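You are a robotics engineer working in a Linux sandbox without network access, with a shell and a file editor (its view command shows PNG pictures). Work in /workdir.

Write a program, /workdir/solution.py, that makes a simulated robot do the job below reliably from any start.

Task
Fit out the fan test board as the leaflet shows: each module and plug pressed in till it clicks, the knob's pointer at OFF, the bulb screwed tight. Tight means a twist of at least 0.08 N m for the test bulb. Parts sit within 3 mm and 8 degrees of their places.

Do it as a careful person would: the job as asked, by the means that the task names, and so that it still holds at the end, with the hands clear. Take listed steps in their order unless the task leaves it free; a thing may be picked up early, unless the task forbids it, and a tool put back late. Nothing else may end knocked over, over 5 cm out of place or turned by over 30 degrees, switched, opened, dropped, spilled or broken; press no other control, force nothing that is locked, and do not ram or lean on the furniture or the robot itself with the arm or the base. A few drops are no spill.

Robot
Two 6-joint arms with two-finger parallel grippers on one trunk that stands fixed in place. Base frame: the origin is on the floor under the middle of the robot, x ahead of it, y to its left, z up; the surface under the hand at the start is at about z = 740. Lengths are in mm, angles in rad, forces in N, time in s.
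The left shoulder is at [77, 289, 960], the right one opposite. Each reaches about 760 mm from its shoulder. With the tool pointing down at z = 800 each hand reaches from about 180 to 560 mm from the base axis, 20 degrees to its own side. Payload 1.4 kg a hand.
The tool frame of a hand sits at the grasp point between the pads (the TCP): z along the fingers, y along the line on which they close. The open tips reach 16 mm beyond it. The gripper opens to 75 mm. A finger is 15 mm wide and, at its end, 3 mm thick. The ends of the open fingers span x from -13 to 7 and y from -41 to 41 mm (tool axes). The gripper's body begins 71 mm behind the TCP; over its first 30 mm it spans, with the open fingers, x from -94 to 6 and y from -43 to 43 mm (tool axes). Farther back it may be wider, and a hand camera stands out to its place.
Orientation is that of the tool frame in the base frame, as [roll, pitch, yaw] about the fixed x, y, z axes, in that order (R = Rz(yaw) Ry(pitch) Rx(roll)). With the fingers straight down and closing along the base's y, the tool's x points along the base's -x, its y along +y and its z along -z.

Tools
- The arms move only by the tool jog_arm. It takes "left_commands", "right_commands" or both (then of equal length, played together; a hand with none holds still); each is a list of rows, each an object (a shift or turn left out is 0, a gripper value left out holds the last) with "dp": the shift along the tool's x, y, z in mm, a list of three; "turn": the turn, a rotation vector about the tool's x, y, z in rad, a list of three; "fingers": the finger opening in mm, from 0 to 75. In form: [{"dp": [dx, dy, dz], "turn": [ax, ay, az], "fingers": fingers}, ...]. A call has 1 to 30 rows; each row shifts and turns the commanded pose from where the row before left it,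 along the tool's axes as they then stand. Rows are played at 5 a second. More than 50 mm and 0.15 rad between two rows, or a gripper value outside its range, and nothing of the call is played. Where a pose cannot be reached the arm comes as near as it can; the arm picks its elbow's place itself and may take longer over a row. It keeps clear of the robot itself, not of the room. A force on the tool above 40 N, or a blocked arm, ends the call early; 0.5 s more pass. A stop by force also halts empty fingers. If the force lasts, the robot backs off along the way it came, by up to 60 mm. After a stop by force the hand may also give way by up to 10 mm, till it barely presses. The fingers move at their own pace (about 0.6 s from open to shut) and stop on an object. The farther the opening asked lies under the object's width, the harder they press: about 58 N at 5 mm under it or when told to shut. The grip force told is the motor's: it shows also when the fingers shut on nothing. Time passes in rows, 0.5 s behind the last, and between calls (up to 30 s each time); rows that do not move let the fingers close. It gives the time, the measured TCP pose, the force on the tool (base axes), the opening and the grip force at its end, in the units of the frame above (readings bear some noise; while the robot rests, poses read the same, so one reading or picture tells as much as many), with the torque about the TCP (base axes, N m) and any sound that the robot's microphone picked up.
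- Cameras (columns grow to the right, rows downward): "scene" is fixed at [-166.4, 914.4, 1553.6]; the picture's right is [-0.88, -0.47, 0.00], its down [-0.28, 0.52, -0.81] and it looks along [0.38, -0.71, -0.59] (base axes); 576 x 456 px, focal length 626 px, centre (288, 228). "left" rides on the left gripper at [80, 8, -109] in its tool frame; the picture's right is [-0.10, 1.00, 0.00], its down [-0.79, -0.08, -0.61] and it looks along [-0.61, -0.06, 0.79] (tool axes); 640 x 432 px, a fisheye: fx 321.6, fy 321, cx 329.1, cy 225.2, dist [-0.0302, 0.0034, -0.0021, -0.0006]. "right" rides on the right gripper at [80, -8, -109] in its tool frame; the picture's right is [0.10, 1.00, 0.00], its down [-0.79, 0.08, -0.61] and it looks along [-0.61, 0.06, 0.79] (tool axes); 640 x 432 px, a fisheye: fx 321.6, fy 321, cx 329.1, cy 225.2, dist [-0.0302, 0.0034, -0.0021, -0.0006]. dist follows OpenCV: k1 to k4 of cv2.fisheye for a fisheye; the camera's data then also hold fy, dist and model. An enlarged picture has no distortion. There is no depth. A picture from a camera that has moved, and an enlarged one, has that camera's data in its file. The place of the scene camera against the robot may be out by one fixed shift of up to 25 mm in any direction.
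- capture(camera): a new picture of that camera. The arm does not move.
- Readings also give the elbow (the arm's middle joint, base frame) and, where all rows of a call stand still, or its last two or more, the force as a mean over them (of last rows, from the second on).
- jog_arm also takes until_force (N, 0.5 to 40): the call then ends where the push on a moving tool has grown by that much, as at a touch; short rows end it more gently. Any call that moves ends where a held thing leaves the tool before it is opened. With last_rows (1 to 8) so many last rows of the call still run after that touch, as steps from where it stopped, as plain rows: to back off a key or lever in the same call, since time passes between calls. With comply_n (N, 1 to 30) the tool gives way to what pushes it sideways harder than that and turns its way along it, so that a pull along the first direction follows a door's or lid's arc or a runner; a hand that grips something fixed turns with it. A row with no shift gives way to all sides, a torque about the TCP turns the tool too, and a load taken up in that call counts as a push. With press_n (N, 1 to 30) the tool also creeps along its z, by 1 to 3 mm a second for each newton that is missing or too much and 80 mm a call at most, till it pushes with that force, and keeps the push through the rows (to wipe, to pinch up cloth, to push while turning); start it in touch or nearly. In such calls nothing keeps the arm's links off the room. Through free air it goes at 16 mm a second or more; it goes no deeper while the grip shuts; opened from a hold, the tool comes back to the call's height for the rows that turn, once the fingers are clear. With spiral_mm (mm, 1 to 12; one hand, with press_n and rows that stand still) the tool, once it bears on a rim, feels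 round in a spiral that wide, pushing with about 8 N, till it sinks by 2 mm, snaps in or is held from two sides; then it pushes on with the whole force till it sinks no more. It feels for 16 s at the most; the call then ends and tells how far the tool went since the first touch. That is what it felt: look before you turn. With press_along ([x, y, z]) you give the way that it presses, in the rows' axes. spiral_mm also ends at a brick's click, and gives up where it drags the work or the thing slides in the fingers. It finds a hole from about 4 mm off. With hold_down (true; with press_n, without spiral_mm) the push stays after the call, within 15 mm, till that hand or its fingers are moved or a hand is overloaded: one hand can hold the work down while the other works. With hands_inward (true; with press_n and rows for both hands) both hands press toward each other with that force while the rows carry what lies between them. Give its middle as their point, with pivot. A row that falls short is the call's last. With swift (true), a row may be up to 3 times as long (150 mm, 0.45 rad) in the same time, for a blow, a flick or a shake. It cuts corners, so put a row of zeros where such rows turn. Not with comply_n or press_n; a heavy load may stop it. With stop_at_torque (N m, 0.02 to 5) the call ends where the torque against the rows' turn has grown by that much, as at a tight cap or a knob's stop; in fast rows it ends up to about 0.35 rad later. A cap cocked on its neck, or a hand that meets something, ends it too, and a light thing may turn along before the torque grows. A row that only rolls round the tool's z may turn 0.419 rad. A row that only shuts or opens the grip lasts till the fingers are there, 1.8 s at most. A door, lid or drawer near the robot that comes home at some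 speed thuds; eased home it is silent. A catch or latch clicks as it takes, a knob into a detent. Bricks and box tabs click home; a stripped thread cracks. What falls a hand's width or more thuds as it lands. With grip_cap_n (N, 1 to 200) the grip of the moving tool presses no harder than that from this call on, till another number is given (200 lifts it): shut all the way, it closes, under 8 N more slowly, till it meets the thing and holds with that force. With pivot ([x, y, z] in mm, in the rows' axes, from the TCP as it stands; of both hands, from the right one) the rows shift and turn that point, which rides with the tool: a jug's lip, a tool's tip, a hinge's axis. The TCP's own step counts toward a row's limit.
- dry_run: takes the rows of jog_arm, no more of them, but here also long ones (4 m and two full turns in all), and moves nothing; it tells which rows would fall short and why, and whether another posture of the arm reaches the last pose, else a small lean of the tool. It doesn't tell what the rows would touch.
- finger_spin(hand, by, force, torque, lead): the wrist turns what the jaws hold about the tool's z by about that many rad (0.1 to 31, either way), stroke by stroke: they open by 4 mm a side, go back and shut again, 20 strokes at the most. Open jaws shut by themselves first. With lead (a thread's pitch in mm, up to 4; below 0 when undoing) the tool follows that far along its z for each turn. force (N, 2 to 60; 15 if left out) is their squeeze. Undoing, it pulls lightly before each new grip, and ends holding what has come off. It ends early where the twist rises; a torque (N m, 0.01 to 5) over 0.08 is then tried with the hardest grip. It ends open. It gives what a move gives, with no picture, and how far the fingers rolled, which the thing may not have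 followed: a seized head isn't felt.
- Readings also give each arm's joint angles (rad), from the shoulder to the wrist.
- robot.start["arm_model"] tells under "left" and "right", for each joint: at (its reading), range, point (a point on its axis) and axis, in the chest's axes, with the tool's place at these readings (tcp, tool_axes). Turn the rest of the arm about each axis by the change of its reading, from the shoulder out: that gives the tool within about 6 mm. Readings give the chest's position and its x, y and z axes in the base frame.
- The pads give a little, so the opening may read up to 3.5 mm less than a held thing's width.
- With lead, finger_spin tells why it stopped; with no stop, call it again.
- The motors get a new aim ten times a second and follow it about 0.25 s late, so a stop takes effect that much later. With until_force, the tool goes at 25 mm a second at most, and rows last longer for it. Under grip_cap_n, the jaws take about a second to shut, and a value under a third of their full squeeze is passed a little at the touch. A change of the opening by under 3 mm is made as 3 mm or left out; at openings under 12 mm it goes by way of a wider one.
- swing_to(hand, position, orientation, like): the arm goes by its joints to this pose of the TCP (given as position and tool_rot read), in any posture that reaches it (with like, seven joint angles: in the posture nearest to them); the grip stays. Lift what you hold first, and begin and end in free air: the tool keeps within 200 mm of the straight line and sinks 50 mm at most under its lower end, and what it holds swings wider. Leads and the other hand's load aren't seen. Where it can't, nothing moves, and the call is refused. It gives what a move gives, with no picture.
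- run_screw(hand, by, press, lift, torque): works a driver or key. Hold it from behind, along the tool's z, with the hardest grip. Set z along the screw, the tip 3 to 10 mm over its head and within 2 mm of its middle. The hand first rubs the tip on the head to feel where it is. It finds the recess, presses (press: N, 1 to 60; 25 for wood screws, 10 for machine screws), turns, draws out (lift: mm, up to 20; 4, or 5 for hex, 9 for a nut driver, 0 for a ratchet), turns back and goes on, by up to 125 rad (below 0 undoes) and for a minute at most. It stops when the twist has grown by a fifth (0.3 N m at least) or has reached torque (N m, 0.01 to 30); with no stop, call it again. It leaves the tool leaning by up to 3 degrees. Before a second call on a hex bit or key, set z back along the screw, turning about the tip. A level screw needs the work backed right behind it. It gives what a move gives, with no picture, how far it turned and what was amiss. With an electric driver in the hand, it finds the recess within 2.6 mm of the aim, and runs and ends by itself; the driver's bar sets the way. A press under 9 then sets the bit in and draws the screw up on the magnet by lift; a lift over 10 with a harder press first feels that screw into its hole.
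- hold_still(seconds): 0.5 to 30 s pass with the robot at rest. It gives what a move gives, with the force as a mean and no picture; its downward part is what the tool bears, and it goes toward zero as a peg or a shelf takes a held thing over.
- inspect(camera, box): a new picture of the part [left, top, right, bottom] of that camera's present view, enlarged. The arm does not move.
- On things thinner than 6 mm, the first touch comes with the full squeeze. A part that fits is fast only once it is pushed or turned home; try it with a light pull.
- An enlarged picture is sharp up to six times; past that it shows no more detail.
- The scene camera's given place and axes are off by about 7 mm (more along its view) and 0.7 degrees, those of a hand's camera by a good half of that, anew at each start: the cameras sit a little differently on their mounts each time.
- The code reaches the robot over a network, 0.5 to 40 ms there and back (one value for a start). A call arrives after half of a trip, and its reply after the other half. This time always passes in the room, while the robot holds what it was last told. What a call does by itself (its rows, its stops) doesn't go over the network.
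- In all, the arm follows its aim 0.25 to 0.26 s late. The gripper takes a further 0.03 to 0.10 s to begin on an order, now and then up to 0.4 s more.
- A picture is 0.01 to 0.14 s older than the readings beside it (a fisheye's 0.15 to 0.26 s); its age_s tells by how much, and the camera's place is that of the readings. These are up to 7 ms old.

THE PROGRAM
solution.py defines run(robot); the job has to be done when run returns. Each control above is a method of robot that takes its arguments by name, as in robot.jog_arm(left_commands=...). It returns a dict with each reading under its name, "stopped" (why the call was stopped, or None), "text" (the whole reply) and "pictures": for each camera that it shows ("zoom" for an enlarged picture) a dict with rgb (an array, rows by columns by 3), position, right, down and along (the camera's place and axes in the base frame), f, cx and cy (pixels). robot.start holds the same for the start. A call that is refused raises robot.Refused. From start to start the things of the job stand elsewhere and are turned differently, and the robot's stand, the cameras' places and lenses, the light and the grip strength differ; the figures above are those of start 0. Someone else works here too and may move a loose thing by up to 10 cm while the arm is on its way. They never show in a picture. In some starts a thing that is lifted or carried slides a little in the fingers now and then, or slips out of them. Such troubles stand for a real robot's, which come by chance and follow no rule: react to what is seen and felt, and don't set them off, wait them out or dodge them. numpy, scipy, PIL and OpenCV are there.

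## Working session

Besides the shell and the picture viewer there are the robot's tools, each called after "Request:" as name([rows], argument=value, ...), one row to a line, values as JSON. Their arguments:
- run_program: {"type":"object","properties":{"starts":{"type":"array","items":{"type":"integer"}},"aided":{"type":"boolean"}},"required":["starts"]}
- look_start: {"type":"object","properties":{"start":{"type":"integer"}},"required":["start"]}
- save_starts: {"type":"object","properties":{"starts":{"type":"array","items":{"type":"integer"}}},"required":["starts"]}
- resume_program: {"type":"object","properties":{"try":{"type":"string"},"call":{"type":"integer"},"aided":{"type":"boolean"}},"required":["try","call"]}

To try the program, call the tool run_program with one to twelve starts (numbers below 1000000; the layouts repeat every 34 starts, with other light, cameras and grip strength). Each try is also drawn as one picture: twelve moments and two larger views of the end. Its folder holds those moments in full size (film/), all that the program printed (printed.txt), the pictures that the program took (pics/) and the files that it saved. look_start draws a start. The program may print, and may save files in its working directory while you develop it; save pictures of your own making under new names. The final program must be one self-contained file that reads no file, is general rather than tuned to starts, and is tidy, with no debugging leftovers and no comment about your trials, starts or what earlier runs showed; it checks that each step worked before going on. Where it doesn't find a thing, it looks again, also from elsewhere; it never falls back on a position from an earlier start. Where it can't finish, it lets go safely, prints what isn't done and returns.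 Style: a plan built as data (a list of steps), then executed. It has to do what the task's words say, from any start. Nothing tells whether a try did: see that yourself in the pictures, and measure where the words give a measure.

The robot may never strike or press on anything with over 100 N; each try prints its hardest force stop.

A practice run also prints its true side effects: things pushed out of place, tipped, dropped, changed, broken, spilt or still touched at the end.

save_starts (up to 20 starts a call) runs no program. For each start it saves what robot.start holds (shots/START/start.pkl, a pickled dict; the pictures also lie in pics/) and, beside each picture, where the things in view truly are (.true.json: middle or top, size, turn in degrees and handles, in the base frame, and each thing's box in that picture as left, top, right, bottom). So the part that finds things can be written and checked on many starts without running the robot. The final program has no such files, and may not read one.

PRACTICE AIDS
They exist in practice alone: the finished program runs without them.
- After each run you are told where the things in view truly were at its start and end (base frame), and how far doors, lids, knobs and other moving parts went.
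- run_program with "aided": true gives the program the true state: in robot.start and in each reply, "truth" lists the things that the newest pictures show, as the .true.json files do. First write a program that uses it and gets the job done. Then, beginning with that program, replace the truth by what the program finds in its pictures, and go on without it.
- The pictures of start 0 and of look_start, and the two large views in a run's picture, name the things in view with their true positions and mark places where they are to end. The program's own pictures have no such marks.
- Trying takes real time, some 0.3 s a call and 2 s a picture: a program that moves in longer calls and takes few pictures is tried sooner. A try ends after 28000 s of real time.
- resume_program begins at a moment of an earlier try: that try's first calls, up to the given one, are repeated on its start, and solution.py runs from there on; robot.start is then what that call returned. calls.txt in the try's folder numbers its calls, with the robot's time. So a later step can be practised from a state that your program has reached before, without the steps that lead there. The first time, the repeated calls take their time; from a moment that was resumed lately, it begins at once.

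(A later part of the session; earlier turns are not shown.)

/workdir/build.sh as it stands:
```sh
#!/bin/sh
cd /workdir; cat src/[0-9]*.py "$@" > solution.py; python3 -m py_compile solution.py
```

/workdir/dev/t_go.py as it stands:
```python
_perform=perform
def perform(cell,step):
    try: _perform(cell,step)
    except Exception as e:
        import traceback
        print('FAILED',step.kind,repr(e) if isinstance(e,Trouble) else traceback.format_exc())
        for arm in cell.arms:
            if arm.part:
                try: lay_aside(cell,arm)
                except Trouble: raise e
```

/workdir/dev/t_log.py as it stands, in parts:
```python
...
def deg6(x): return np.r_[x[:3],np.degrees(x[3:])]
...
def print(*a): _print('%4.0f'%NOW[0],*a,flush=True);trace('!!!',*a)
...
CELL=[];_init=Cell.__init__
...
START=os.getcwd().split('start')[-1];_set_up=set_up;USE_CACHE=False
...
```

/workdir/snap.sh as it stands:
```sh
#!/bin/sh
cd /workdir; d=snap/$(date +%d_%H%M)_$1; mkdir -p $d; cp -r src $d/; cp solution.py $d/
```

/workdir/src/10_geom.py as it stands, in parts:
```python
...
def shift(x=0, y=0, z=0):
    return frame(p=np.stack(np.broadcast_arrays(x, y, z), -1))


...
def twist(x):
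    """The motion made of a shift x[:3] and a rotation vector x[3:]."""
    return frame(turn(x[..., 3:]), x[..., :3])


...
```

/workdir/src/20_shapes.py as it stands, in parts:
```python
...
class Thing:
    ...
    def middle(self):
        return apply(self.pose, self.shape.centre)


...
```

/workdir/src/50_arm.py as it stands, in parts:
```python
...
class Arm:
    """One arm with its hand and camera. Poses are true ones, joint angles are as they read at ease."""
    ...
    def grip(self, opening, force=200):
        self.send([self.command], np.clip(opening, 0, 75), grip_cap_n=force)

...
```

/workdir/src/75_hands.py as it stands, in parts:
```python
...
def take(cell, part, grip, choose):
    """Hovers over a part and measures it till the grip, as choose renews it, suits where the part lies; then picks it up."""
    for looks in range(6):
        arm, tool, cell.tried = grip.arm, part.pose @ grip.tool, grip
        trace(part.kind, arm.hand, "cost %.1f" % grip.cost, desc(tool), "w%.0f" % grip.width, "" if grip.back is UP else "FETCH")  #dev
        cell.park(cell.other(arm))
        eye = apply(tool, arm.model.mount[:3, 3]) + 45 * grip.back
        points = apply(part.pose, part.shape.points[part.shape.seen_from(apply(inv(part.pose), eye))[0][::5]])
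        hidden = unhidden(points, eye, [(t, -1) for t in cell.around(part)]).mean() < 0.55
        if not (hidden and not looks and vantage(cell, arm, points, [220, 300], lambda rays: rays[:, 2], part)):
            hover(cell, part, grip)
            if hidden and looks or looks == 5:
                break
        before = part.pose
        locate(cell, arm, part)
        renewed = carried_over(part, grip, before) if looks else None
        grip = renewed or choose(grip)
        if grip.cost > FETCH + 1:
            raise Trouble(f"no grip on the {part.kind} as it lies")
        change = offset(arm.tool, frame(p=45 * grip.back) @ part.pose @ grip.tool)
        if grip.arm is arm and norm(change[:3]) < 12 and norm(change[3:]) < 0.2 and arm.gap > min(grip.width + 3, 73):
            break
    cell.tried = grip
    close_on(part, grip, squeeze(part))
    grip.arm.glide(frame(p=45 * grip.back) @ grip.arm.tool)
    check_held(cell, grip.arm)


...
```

```bash
cd /workdir && cat src/62_fetch.py src/55_grasp.py
```

```text
# ---------------------------------------------------------------- grips for parts that lie far off or hemmed in

# The tool's pose in the part's frame, the way by which the hand comes and goes, and the tool's pose in the room when the grip was chosen.
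Grip = namedtuple("Grip", "cost arm tool width back pose")
# How well it can be made, the tool's first pose and its stroke, and the shift of the part.
Push = namedtuple("Push", "merit arm start stroke way")
FETCH = 10.0


def spare(*q):
    """How far each joint stays from its limits in all of these postures."""
    return np.minimum(np.subtract(q, JOINT_LOW), JOINT_HIGH - q).min(0)


def way_up(tools):
    """The steepest way up that runs along the pads."""
    return unit(UP - tools[..., :3, 1] * tools[..., 2:3, 1])


@cache
def surface(shape):
    """Points spread over a shape, with their normals."""
    near = np.vstack([grid(*[np.arange(a + 0.4, b, 2.6) for a, b in zip(shape.low, shape.high)]), shape.corners])
    found = []
    for hull in shape.hulls:
        depth = near @ hull[:, :3].T - hull[:, 3]
        normals, depth = hull[depth.argmax(1), :3], depth.max(1)
        points = near - normals * depth[:, None]
        found.append(np.c_[points, normals][(depth > -2.4) & (depth < 0.3) & (shape.distance(points) > -0.15)])
    found = np.vstack(found)
    found = np.float32(found[np.unique((found / np.repeat([2.4, 1], 3)).round(), axis=0, return_index=True)[1]])
    return found[:, :3], found[:, 3:]


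def pinch(part, tools):
    """For each tool pose: how far aside the part lies between the pads, its width there, and how well they would hold it, in mm."""
    points, normals = surface(part.shape)
    back = np.float32(inv(tools) @ part.pose)
    x, y, z = (back[:, k, :3] @ points.T + back[:, k, 3:] for k in range(3))
    facing = back[:, 1, :3] @ normals.T
    inside = np.minimum(np.minimum(16 - z, 6.5 - x), 0.73 * (x + 6.5 + 0.93 * (16 - z)))
    ends, depths, places = [], [], []
    for sign in (1, -1):
        end = np.where(inside > -1.5, sign * y, -99).max(1)
        firm = np.minimum(np.minimum(inside, z + 18), np.minimum(40 * (sign * facing - 0.84), 2 * (sign * y - end[:, None]) + 7)).clip(None, 4.5)
        weights = np.maximum(firm - firm.max(1, keepdims=True) + 1, 0)
        ends.append(end)
        depths.append(firm.max(1))
        places.append(np.c_[(weights * x).sum(1), (weights * z).sum(1)] / weights.sum(1)[:, None])
    width = ends[0] + ends[1]
    return (ends[0] - ends[1]) / 2, width, np.minimum(np.minimum(*depths), 9 - 18 * norm(places[0] - places[1]) / np.maximum(width, 8))


def evolve(rng, rate, seeds, spread):
    """Breeds from the seeds the one that rates highest."""
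    merits = np.concatenate([rate(batch) for batch in np.array_split(seeds, 1 + len(seeds) // 1500)])
    for generation in range(8):
        best = np.argsort(-merits)[:60]
        young = np.repeat(seeds[best], 12, 0)
        young = young + rng.normal(size=young.shape) * spread * 0.75 ** generation
        seeds, merits = np.vstack([seeds[best], young]), np.r_[merits[best], rate(young)]
    return seeds[merits.argmax()], merits.max()


def likeness(grips, arm, tools):
    """How much the arm's tool poses are like those of the grips."""
    return sum(np.exp(-norm(tools[:, :3, :3] - grip.pose[:3, :3]).sum(1) / 0.8 - norm(tools[:, :3, 3] - grip.pose[:3, 3]) / 40)
               for grip in grips if grip.arm is arm)


def slanted(x, tips, depth):
    """Tool poses with a point of the fingers, so deep beyond the TCP, at the tips; x holds the yaw, the lean and the spin."""
    return frame(rz(x[:, 0]) @ ry(-x[:, 1]) @ DOWN @ rz(x[:, 2]), tips) @ shift(z=-depth)


def slants(cell, arm, part, count):
    """Yaws, leans and spins, drawn by lot, in which the arm might reach for the part."""
    return np.c_[cell.rng.normal(heading(part.middle - [60, 300 * arm.side, 0]), 0.8, count), cell.rng.uniform(0, 1.25, count), cell.rng.normal(0, 1, count)]


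def tightest(margins):
    """A smooth least of each row of margins."""
    return -np.log(np.exp(-1.5 * np.clip(margins, -99, None)).sum(1)) / 1.5


def fetch_grip(cell, part, things, ready=None):
    """The grip, in any direction, that has the widest margins in hold, room and reach; by preference like one that is made ready."""
    def poses(x):
        return slanted(x[:, 3:], part.middle + x[:, :3], 12)

    def rate(arm, x):
        tools, merits = poses(x), np.full(len(x), -np.inf)
        index = np.flatnonzero(np.isfinite(arm.model.joints(tools)).all(1))
        aside, width, hold = pinch(part, tools[index])
        tools = tools[index] @ shift(y=aside.clip(-40, 40))
        q, above = arm.model.joints(np.array([tools, frame(p=45 * way_up(tools)) @ tools]))
        good = (spare(q, above).min(1) > 0) & (hold > -8)
        if good.any():
            centres, radii = arm_balls(arm.model, q[good], width[good] + 5)
            fingers = clearance(centres[:, radii == 0], 0, things, 8)
            body = clearance(centres[:, radii > 0], radii[radii > 0], things + [part], 12)
            margins = np.c_[hold[good] - 2, fingers, 0.6 * (body - 1), 60 * spare(q, above)[good].min(1), (72 - width[good]) / 2]
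            merits[index[good]] = (tightest(margins) - 0.4 * tools[good, 2, 1] ** 2 - 0.8 * likeness(cell.shunned, arm, tools[good])
                                   + 0.5 * (likeness([ready] * bool(ready), arm, tools[good]) - bool(ready)))
        return merits

    grips = []
    for arm in cell.arms:
        seeds = np.c_[apply(part.pose, cell.rng.choice(surface(part.shape)[0], 9000)) - part.middle, slants(cell, arm, part, 9000)]
        if ready:
            yaw, lean, spin = Rotation.from_matrix(ready.pose[:3, :3] @ DOWN @ rx(1e-4)).as_euler("ZYZ")
            seeds[:1000] = cell.rng.normal([*(apply(ready.pose, [0, 0, 12]) - part.middle), yaw + np.pi, lean, np.pi - spin], [2] * 3 + [0.03] * 3, (1000, 6))
        x, merit = evolve(cell.rng, partial(rate, arm), seeds, np.array([4, 4, 3, 0.15, 0.1, 0.15]))
        aside, width, _ = pinch(part, poses(x[None]))
        tool = poses(x[None])[0] @ shift(y=aside[0])
        grips.append(Grip(FETCH - merit - 0.5 * bool(ready), arm, inv(part.pose) @ tool, width[0], way_up(tool), tool))
    return min(grips, key=lambda grip: grip.cost)


def push_along(cell, arm, part, way):
    """The best push of a part by the shift way, with the arm's shut fingers."""
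    def poses(x):
        return slanted(x[:, 3:], part.middle + x[:, :3] @ axes, 16)

    def strokes(x):
        return way + np.outer(rear - x[:, 0], axes[0])

    def rate(x):
        tools, merits = poses(x), np.full(len(x), -np.inf)
        ends = frame(p=strokes(x)) @ tools
        q = arm.model.joints(np.array([shift(z=45) @ tools, shift(z=15) @ tools, tools, frame(p=strokes(x) / 2) @ tools, ends]))
        good = spare(*q).min(1) > 0
        if good.any():
            centres, radii = arm_balls(arm.model, q[:, good], np.zeros((5, good.sum())))
            room, behind = clearance(centres[2:], radii, cell.around(part), 8).min(0), clearance(centres[:3], radii, [part], 8).min(0)
            met = apply(inv(part.pose), part.middle + np.c_[np.zeros(good.sum()), x[good, 1:3]] @ axes)
            margins = np.c_[room - 1, behind - 2, -part.shape.distance(met), 60 * spare(*q)[good].min(1)]
            merits[good] = tightest(margins) - 0.1 * abs(x[good, 1]) + 0.03 * x[good, 0]
        return merits

    axes = np.array([unit(way), np.cross(UP, unit(way)), UP])
    rear = ((apply(part.pose, part.shape.corners) - part.middle) @ axes[0]).min()
    seeds = np.c_[cell.rng.uniform([rear - 25, -8, -8], [rear, 8, 15], (3000, 3)), slants(cell, arm, part, 3000)]
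    x, merit = evolve(cell.rng, rate, seeds, np.array([4, 3, 3, 0.15, 0.1, 0.15]))
    return Push(merit - 0.03 * rear, arm, poses(x[None])[0], strokes(x[None])[0], way)


def best_push(cell, part):
    """The push that leaves a part where it is easiest to take, or None."""
    options, things = [], [t for t in cell.around(part) if t.kind != "table"]
    for way in unit(at(circle(1, n=12), 0)) @ cell.board[:3, :3].T:
        room = clearance(apply(frame(p=np.outer(np.arange(0, 61, 5), way)) @ part.pose, part.shape.corners), 0, things, 6)
        length = 5 * (np.r_[room > min(room[0] - 1, 5), False].argmin() - 1)
        if length >= 20 and on_table(cell.board, part.middle + length * way, -30):
            push = max((push_along(cell, arm, part, length * way) for arm in cell.arms), key=lambda push: push.merit)
            trace("push", way.round(1), length, push.arm.hand, "%.1f" % push.merit, desc(push.start))  #dev
            if push.merit > 0:
                cost = fetch_grip(cell, Thing(part.kind, frame(p=push.way) @ part.pose), cell.around(part)).cost
                trace("   then %.1f" % (FETCH - cost))  #dev
                options.append((cost - 0.5 * min(push.merit, 2), push))
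    return min(options, key=lambda option: option[0], default=(0, None))[1]


# ---------------------------------------------------------------- ways to hold a part

Grasps = namedtuple("Grasps", "tools widths costs bearings")
WIDE = 70
CAP_HOLDS = [(23.6, 5), (25.0, 5), (26.4, 5), (10, 4)]

# For each kind: the (height, finger depth) pairs at which it may be held, the firmest first, and the y of its side faces.
HOLDS = {"bulb holder": ([(37, 7), (37, 5), (21.5, 3)], 0), "bulb": ([(50.5, 8), (50.5, 5), (26, 6)], 0),
         "fuse carrier": ([(24, 6), (24, 2.5)], 0), "knob": ([(11.5, 7), (12, 4)], 0),
         "capacitor": ([(43, 6), (43, 3.5), (33, 5), (21, 5)], 0), "neon tester": ([(28, 7), (28, 3.5)], 0),
         "three-pin plug": ([(29, 7), (29, 4)], -6)}


@cache
def grasps(kind):
    """Tool poses in the part's frame, ordered by the bearing of the fingers' line, with widths and costs."""
    shape, (holds, side_y) = SHAPES[kind], HOLDS.get(kind, (CAP_HOLDS, 0))
    count = 24 if kind in ROUND or kind == "bulb holder" else 4
    bearing, tilt, choice = grid(np.arange(count) * 2 * np.pi / count, np.radians(np.arange(-172.5, 181, 7.5)), range(len(holds))).T
    height, depth = np.array(holds)[choice.astype(int)].T
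    across = rz(bearing)[..., 1]
    line = np.arange(-45, 45.1, 0.5)
    centres = np.c_[np.zeros_like(height), side_y * across[:, 0] ** 2, height]
    lines = {tuple(key) for key in np.c_[centres, across]}
    spans = {key: line[shape.distance(key[:3] + np.outer(line, key[3:])) < 0.05][[0, -1]] for key in lines}
    low, high = np.array([spans[tuple(key)] for key in np.c_[centres, across]]).T
    tools = pointing(centres + across * (low + high)[:, None] / 2, bearing, tilt) @ shift(z=depth - 16)
    free = clearance(*hand_balls(tools, high - low + 5, 1), [Thing(kind, np.eye(4))], 3) > 0
    useful = (abs(tilt) < 1.2) | (np.round(np.degrees(tilt) / 7.5) % 2 == 0)
    widths = np.where(free & useful & (high - low < 74.5), high - low, np.inf)
    return Grasps(tools, widths, 0.12 * choice + 0.5 * (depth < 4) + 1.5 * (widths > WIDE), count)


def steady(part):
    """Poses over the origin in which a part may be set down for a new grip."""
    poses = np.array(rests(part.kind))
    upright = (poses[:, 2, 2] > 0.99) & (part.kind not in ("fuse carrier", "capacitor"))
    sideways = (abs(poses[:, 2, 2]) < 0.6) & (part.pose[2, 2] < 0.9 or not upright.any())
    if part.kind in ROUND:
        poses[sideways] = poses[sideways] @ frame(rz(heading(poses[sideways, 2, :2]) - heading(part.pose[2, :2])))
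    return poses[upright | sideways]
```

```bash
cd /workdir && grep -h " locate " runs/030_start*/trace.txt runs/029_start*/trace.txt | awk '{print $5}' | sort -n | awk '{a[NR]=$1} END{print NR; for(i=1;i<=30;i++) printf "%s ",a[i]; print ""}'; grep -H " locate " runs/030_start*/trace.txt | awk '$5<0.8' | cut -c1-140
```

```text
239
0.44 0.48 0.61 0.61 0.62 0.70 0.71 0.75 0.75 0.77 0.78 0.79 0.81 0.85 0.90 0.90 0.92 0.92 0.93 0.94 0.95 0.95 0.96 0.96 0.97 0.98 0.99 1.00 1.00 1.00 
runs/030_start13/trace.txt:1435 locate 0.85 shown 0.75 [-1.4 -0.7  0.8  0.5  0.  -0.1]
runs/030_start16/trace.txt:1065 locate 0.50 shown 0.75 [-4.1 -1.1  0.4 -0.2  0.  -3.3]
runs/030_start17/trace.txt:1053 locate 0.72 shown 0.44 [ -7.  -16.5  -7.9  -8.2   1.1  -0.7]
runs/030_start17/trace.txt:1120 locate 0.67 shown 0.61 [-2.  -2.1 -0.3  1.8  2.3 -0.6]
```

```bash
cd /workdir && sed -i 's/for t in cell.around(part)\]).mean() < 0.55/for t in cell.around(part)]).mean() < 0.7/' src/75_hands.py && grep -n "mean() < 0.7" src/75_hands.py; grep -H '!!!' runs/02[6-9]_start*/trace.txt runs/030_start*/trace.txt | grep -v "cpu\|All parts" | sed 's/runs\///; s/\/trace.txt//' | cut -c1-130 | awk '{$2="";print}' | head -70; grep -c SLID runs/030_start*/trace.txt
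```

```text
77:        hidden = unhidden(points, eye, [(t, -1) for t in cell.around(part)]).mean() < 0.7
026_start14:  !!! first [-0.1, -0.8, 0.94, 0.41, 0.24, 0.14] []
026_start14:  !!! again [-0.07, -0.4, 0.25, 0.3, 0.36, -0.04] []
026_start14:  !!! still [0.07, 0.06, -1.09, 0.9, 0.55, 0.31] []
026_start14:  !!! nudge [0.01, -0.99, 1.17, 0.15, 0.33, 0.18] []
026_start14:  !!! grip [0.05, -0.52, -0.25, 0.29, 0.44, 0.1] []
026_start14:  !!! stroke [-0.01, -0.7, 0.91, 0.19, 0.34, 0.04] []
026_start14:  !!! anchored [0.01, -0.71, 0.0, 0.74, 0.26, 0.18] []
026_start14:  !!! first [0.03, -0.97, 0.64, 0.3, 0.41, 0.15] []
026_start14:  !!! again [0.04, -0.06, -0.66, 1.02, 0.37, 0.16] []
026_start14:  !!! still [0.06, -0.26, -0.66, 1.0, 0.31, 0.2] []
026_start14:  !!! nudge [-0.05, -1.09, 0.95, 0.35, 0.29, 0.15] []
026_start14:  !!! grip [0.1, -1.37, 1.48, -0.46, 0.52, 0.33] []
026_start3:  !!! 15 42.3 50.9 []
026_start3:  !!! 25 42.3 50.8 []
027_start14:  !!! first [-0.07, 0.2, 0.36, -0.05, -0.2, 0.15] [-1.4 0.4 -3.7]
027_start14:  !!! again [0.04, 0.22, 0.55, -0.3, 0.01, 0.16] [-1.3 -0.1 -4.6]
027_start14:  !!! tiny rows (4.8 4.8 mm, 2.7 deg) [0.22, 0.19, 0.76, -0.35, -0.05, -2.05] [-2.5 0.1 -5.6]
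027_start14:  !!! anchored [0.04, 0.09, 0.51, -0.2, -0.04, 0.1] [-1.5 -0.1 -3.5]
027_start14:  !!! odd rows (2.4 mm, 1.4 deg) [0.22, 0.41, 0.02, -0.1, 0.12, -1.53] [-0.5 -0.4 -3.5]
027_start14:  !!! anchored [0.05, 0.21, 0.45, -0.23, -0.06, -0.0] [-1.2 -0.2 -4.1]
027_start14:  !!! 30 still [0.09, 0.34, 0.13, 0.05, 0.05, 0.2] [-1.1 -0.5 -3.7]
027_start14:  !!! 30 to and fro [0.05, 0.09, 0.47, -0.18, 0.01, 0.0] [-1.4 0. -3.2]
027_start14:  !!! 10 loops [0.15, 1.09, -0.97, 0.78, 0.1, 0.26] [-0.1 -1.3 -4.9]
027_start14:  !!! anchored [-0.0, 0.34, 0.16, 0.02, -0.11, 0.01] [-1. 0. -4.]
028_start0:  !!! fan regulator: the fan regulator isn't where it was
028_start0:1071  fuse carrier: the fuse carrier isn't where it was
028_start0:1305  capacitor: the capacitor isn't where it was
028_start12:  !!! capacitor socket: the capacitor socket won't enter
028_start14:  !!! rocker switch: the rocker switch hasn't clicked home, and stands 6.1 mm high
028_start14:  !!! rocker switch: the fingers missed the rocker switch
028_start14:  !!! bulb: the fingers can't get round the bulb
028_start2:1244  neon tester: the neon tester isn't where it was
028_start2:1418  three-pin plug: the three-pin plug isn't where it was
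028_start2:1465  three-pin plug: the three-pin plug isn't where it was
028_start2:1506  three-pin plug: the three-pin plug isn't where it was
028_start2:1550  three-pin plug: the three-pin plug isn't where it was
028_start2:1583  three-pin plug: the three-pin plug isn't where it was
028_start2:1615  three-pin plug: the three-pin plug isn't where it was
028_start2:1647  three-pin plug: the three-pin plug isn't where it was
028_start2:1678  three-pin plug: the three-pin plug isn't where it was
028_start2:1678  Stopped: the three-pin plug couldn't be fitted. Not done: three-pin plug.
028_start5:1529  Stopped: the fuse carrier couldn't be fitted. Not done: fuse carrier, knob, capacitor, capacitor, neon tester,
028_start9:  !!! pilot lamp: the pilot lamp isn't where it was
028_start9:  !!! bulb: the left arm was stopped: stopped in row 14 (left hand): the held thing left the tool; the commanded pos
028_start9:1077  bulb: the bulb hasn't clicked home, and stands 0.5 mm high
028_start9:1098  bulb: the left arm was stopped: stopped in row 11 (left hand): the held thing left the tool; the commanded pos
028_start9:1143  bulb: the left arm was stopped: stopped in row 14 (left hand): the held thing left the tool; the commanded pos
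028_start9:1210  bulb: the left arm was stopped: stopped in row 14 (left hand): the held thing left the tool; the commanded pos
028_start9:1256  bulb: the left arm was stopped: stopped in row 10 (left hand): the held thing left the tool; the commanded pos
028_start9:1317  bulb: the left arm was stopped: stopped in row 13 (left hand): the held thing left the tool; the commanded pos
028_start9:1425  bulb: the bulb hasn't clicked home, and stands 0.8 mm high
028_start9:1425  Stopped: the bulb couldn't be fitted. Not done: bulb, fuse carrier, knob, capacitor, capacitor, neon tester, t
030_start13:1076  fuse carrier: the left arm was stopped: it can't go there
030_start15:  !!! capacitor socket: the fingers can't get round the capacitor socket
030_start15:  !!! three-pin socket: the three-pin socket isn't where it was
030_start15:1506  capacitor: the fingers can't get round the capacitor
030_start16:1174  capacitor: out of reach
030_start17:  !!! bulb holder: the bulb holder isn't where it was
030_start17:1006  fuse carrier: the fingers can't get round the fuse carrier
030_start17:1083  fuse carrier: the fingers can't get round the fuse carrier
030_start4:1268  capacitor: the capacitor isn't where it was
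030_start4:1317  capacitor: out of reach
030_start4:1348  capacitor: the capacitor isn't where it was
030_start6:1251  capacitor: the right arm was stopped: it can't go there
030_start6:1253  capacitor: the right arm was stopped: it can't go there
030_start6:1255  capacitor: the right arm was stopped: it can't go there
030_start6:1258  capacitor: the right arm was stopped: it can't go there
030_start6:1260  capacitor: the right arm was stopped: it can't go there
030_start6:1262  capacitor: the right arm was stopped: it can't go there
030_start6:1264  capacitor: the right arm was stopped: it can't go there
runs/030_start1/trace.txt:0
runs/030_start10/trace.txt:0
runs/030_start11/trace.txt:0
runs/030_start13/trace.txt:0
runs/030_start15/trace.txt:0
runs/030_start16/trace.txt:0
runs/030_start17/trace.txt:0
runs/030_start3/trace.txt:0
runs/030_start4/trace.txt:0
runs/030_start6/trace.txt:0
runs/030_start7/trace.txt:0
runs/030_start8/trace.txt:0
```

```bash
cd /workdir && cat > dev/t_chaos.py <<'EOF'


CHAOS={'2':(3,4),'9':(3,4),'0':(3,4),'12':(3,4)}.get(START,(0,0));_crng=np.random.default_rng(int(START) if START.isdigit() else 0)
_DROP=set(_crng.choice(18,CHAOS[0],replace=False).tolist());_SLIDE=set(_crng.choice(18,CHAOS[1],replace=False).tolist())
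_follow=Arm.follow
def follow(arm,path,speed,fingers=None,force=0):
    k=len(CELL[0].fitted)
    if arm.part and speed==180 and k in _DROP:
        _DROP.remove(k);n=int(_crng.integers(2,len(path)));_follow(arm,path[:n],speed,fingers)
        print('CHAOS drop',arm.part.kind,arm.part.middle.round())
        part,arm.part=arm.part,None;arm.grip(arm.gap+14);arm.part=part;arm.grip(arm.pinched-12.5)
    if arm.part and speed==180 and k in _SLIDE:
        _SLIDE.remove(k);x=np.array([_crng.normal(0,2),0,-abs(_crng.normal(0,3)),0,_crng.normal(0,.1),0]);M=shift(z=11)@twist(x)@shift(z=-11)
        print('CHAOS slide',arm.part.kind,deg6(x));arm.held=M@arm.held
        if arm.first_held is not None: arm.first_held=M@arm.first_held
    _follow(arm,path,speed,fingers,force)
Arm.follow=follow
EOF
./snap.sh before_032 ; ./build.sh dev/t_log.py dev/t_go.py dev/t_chaos.py
```

```text
(no output)
```

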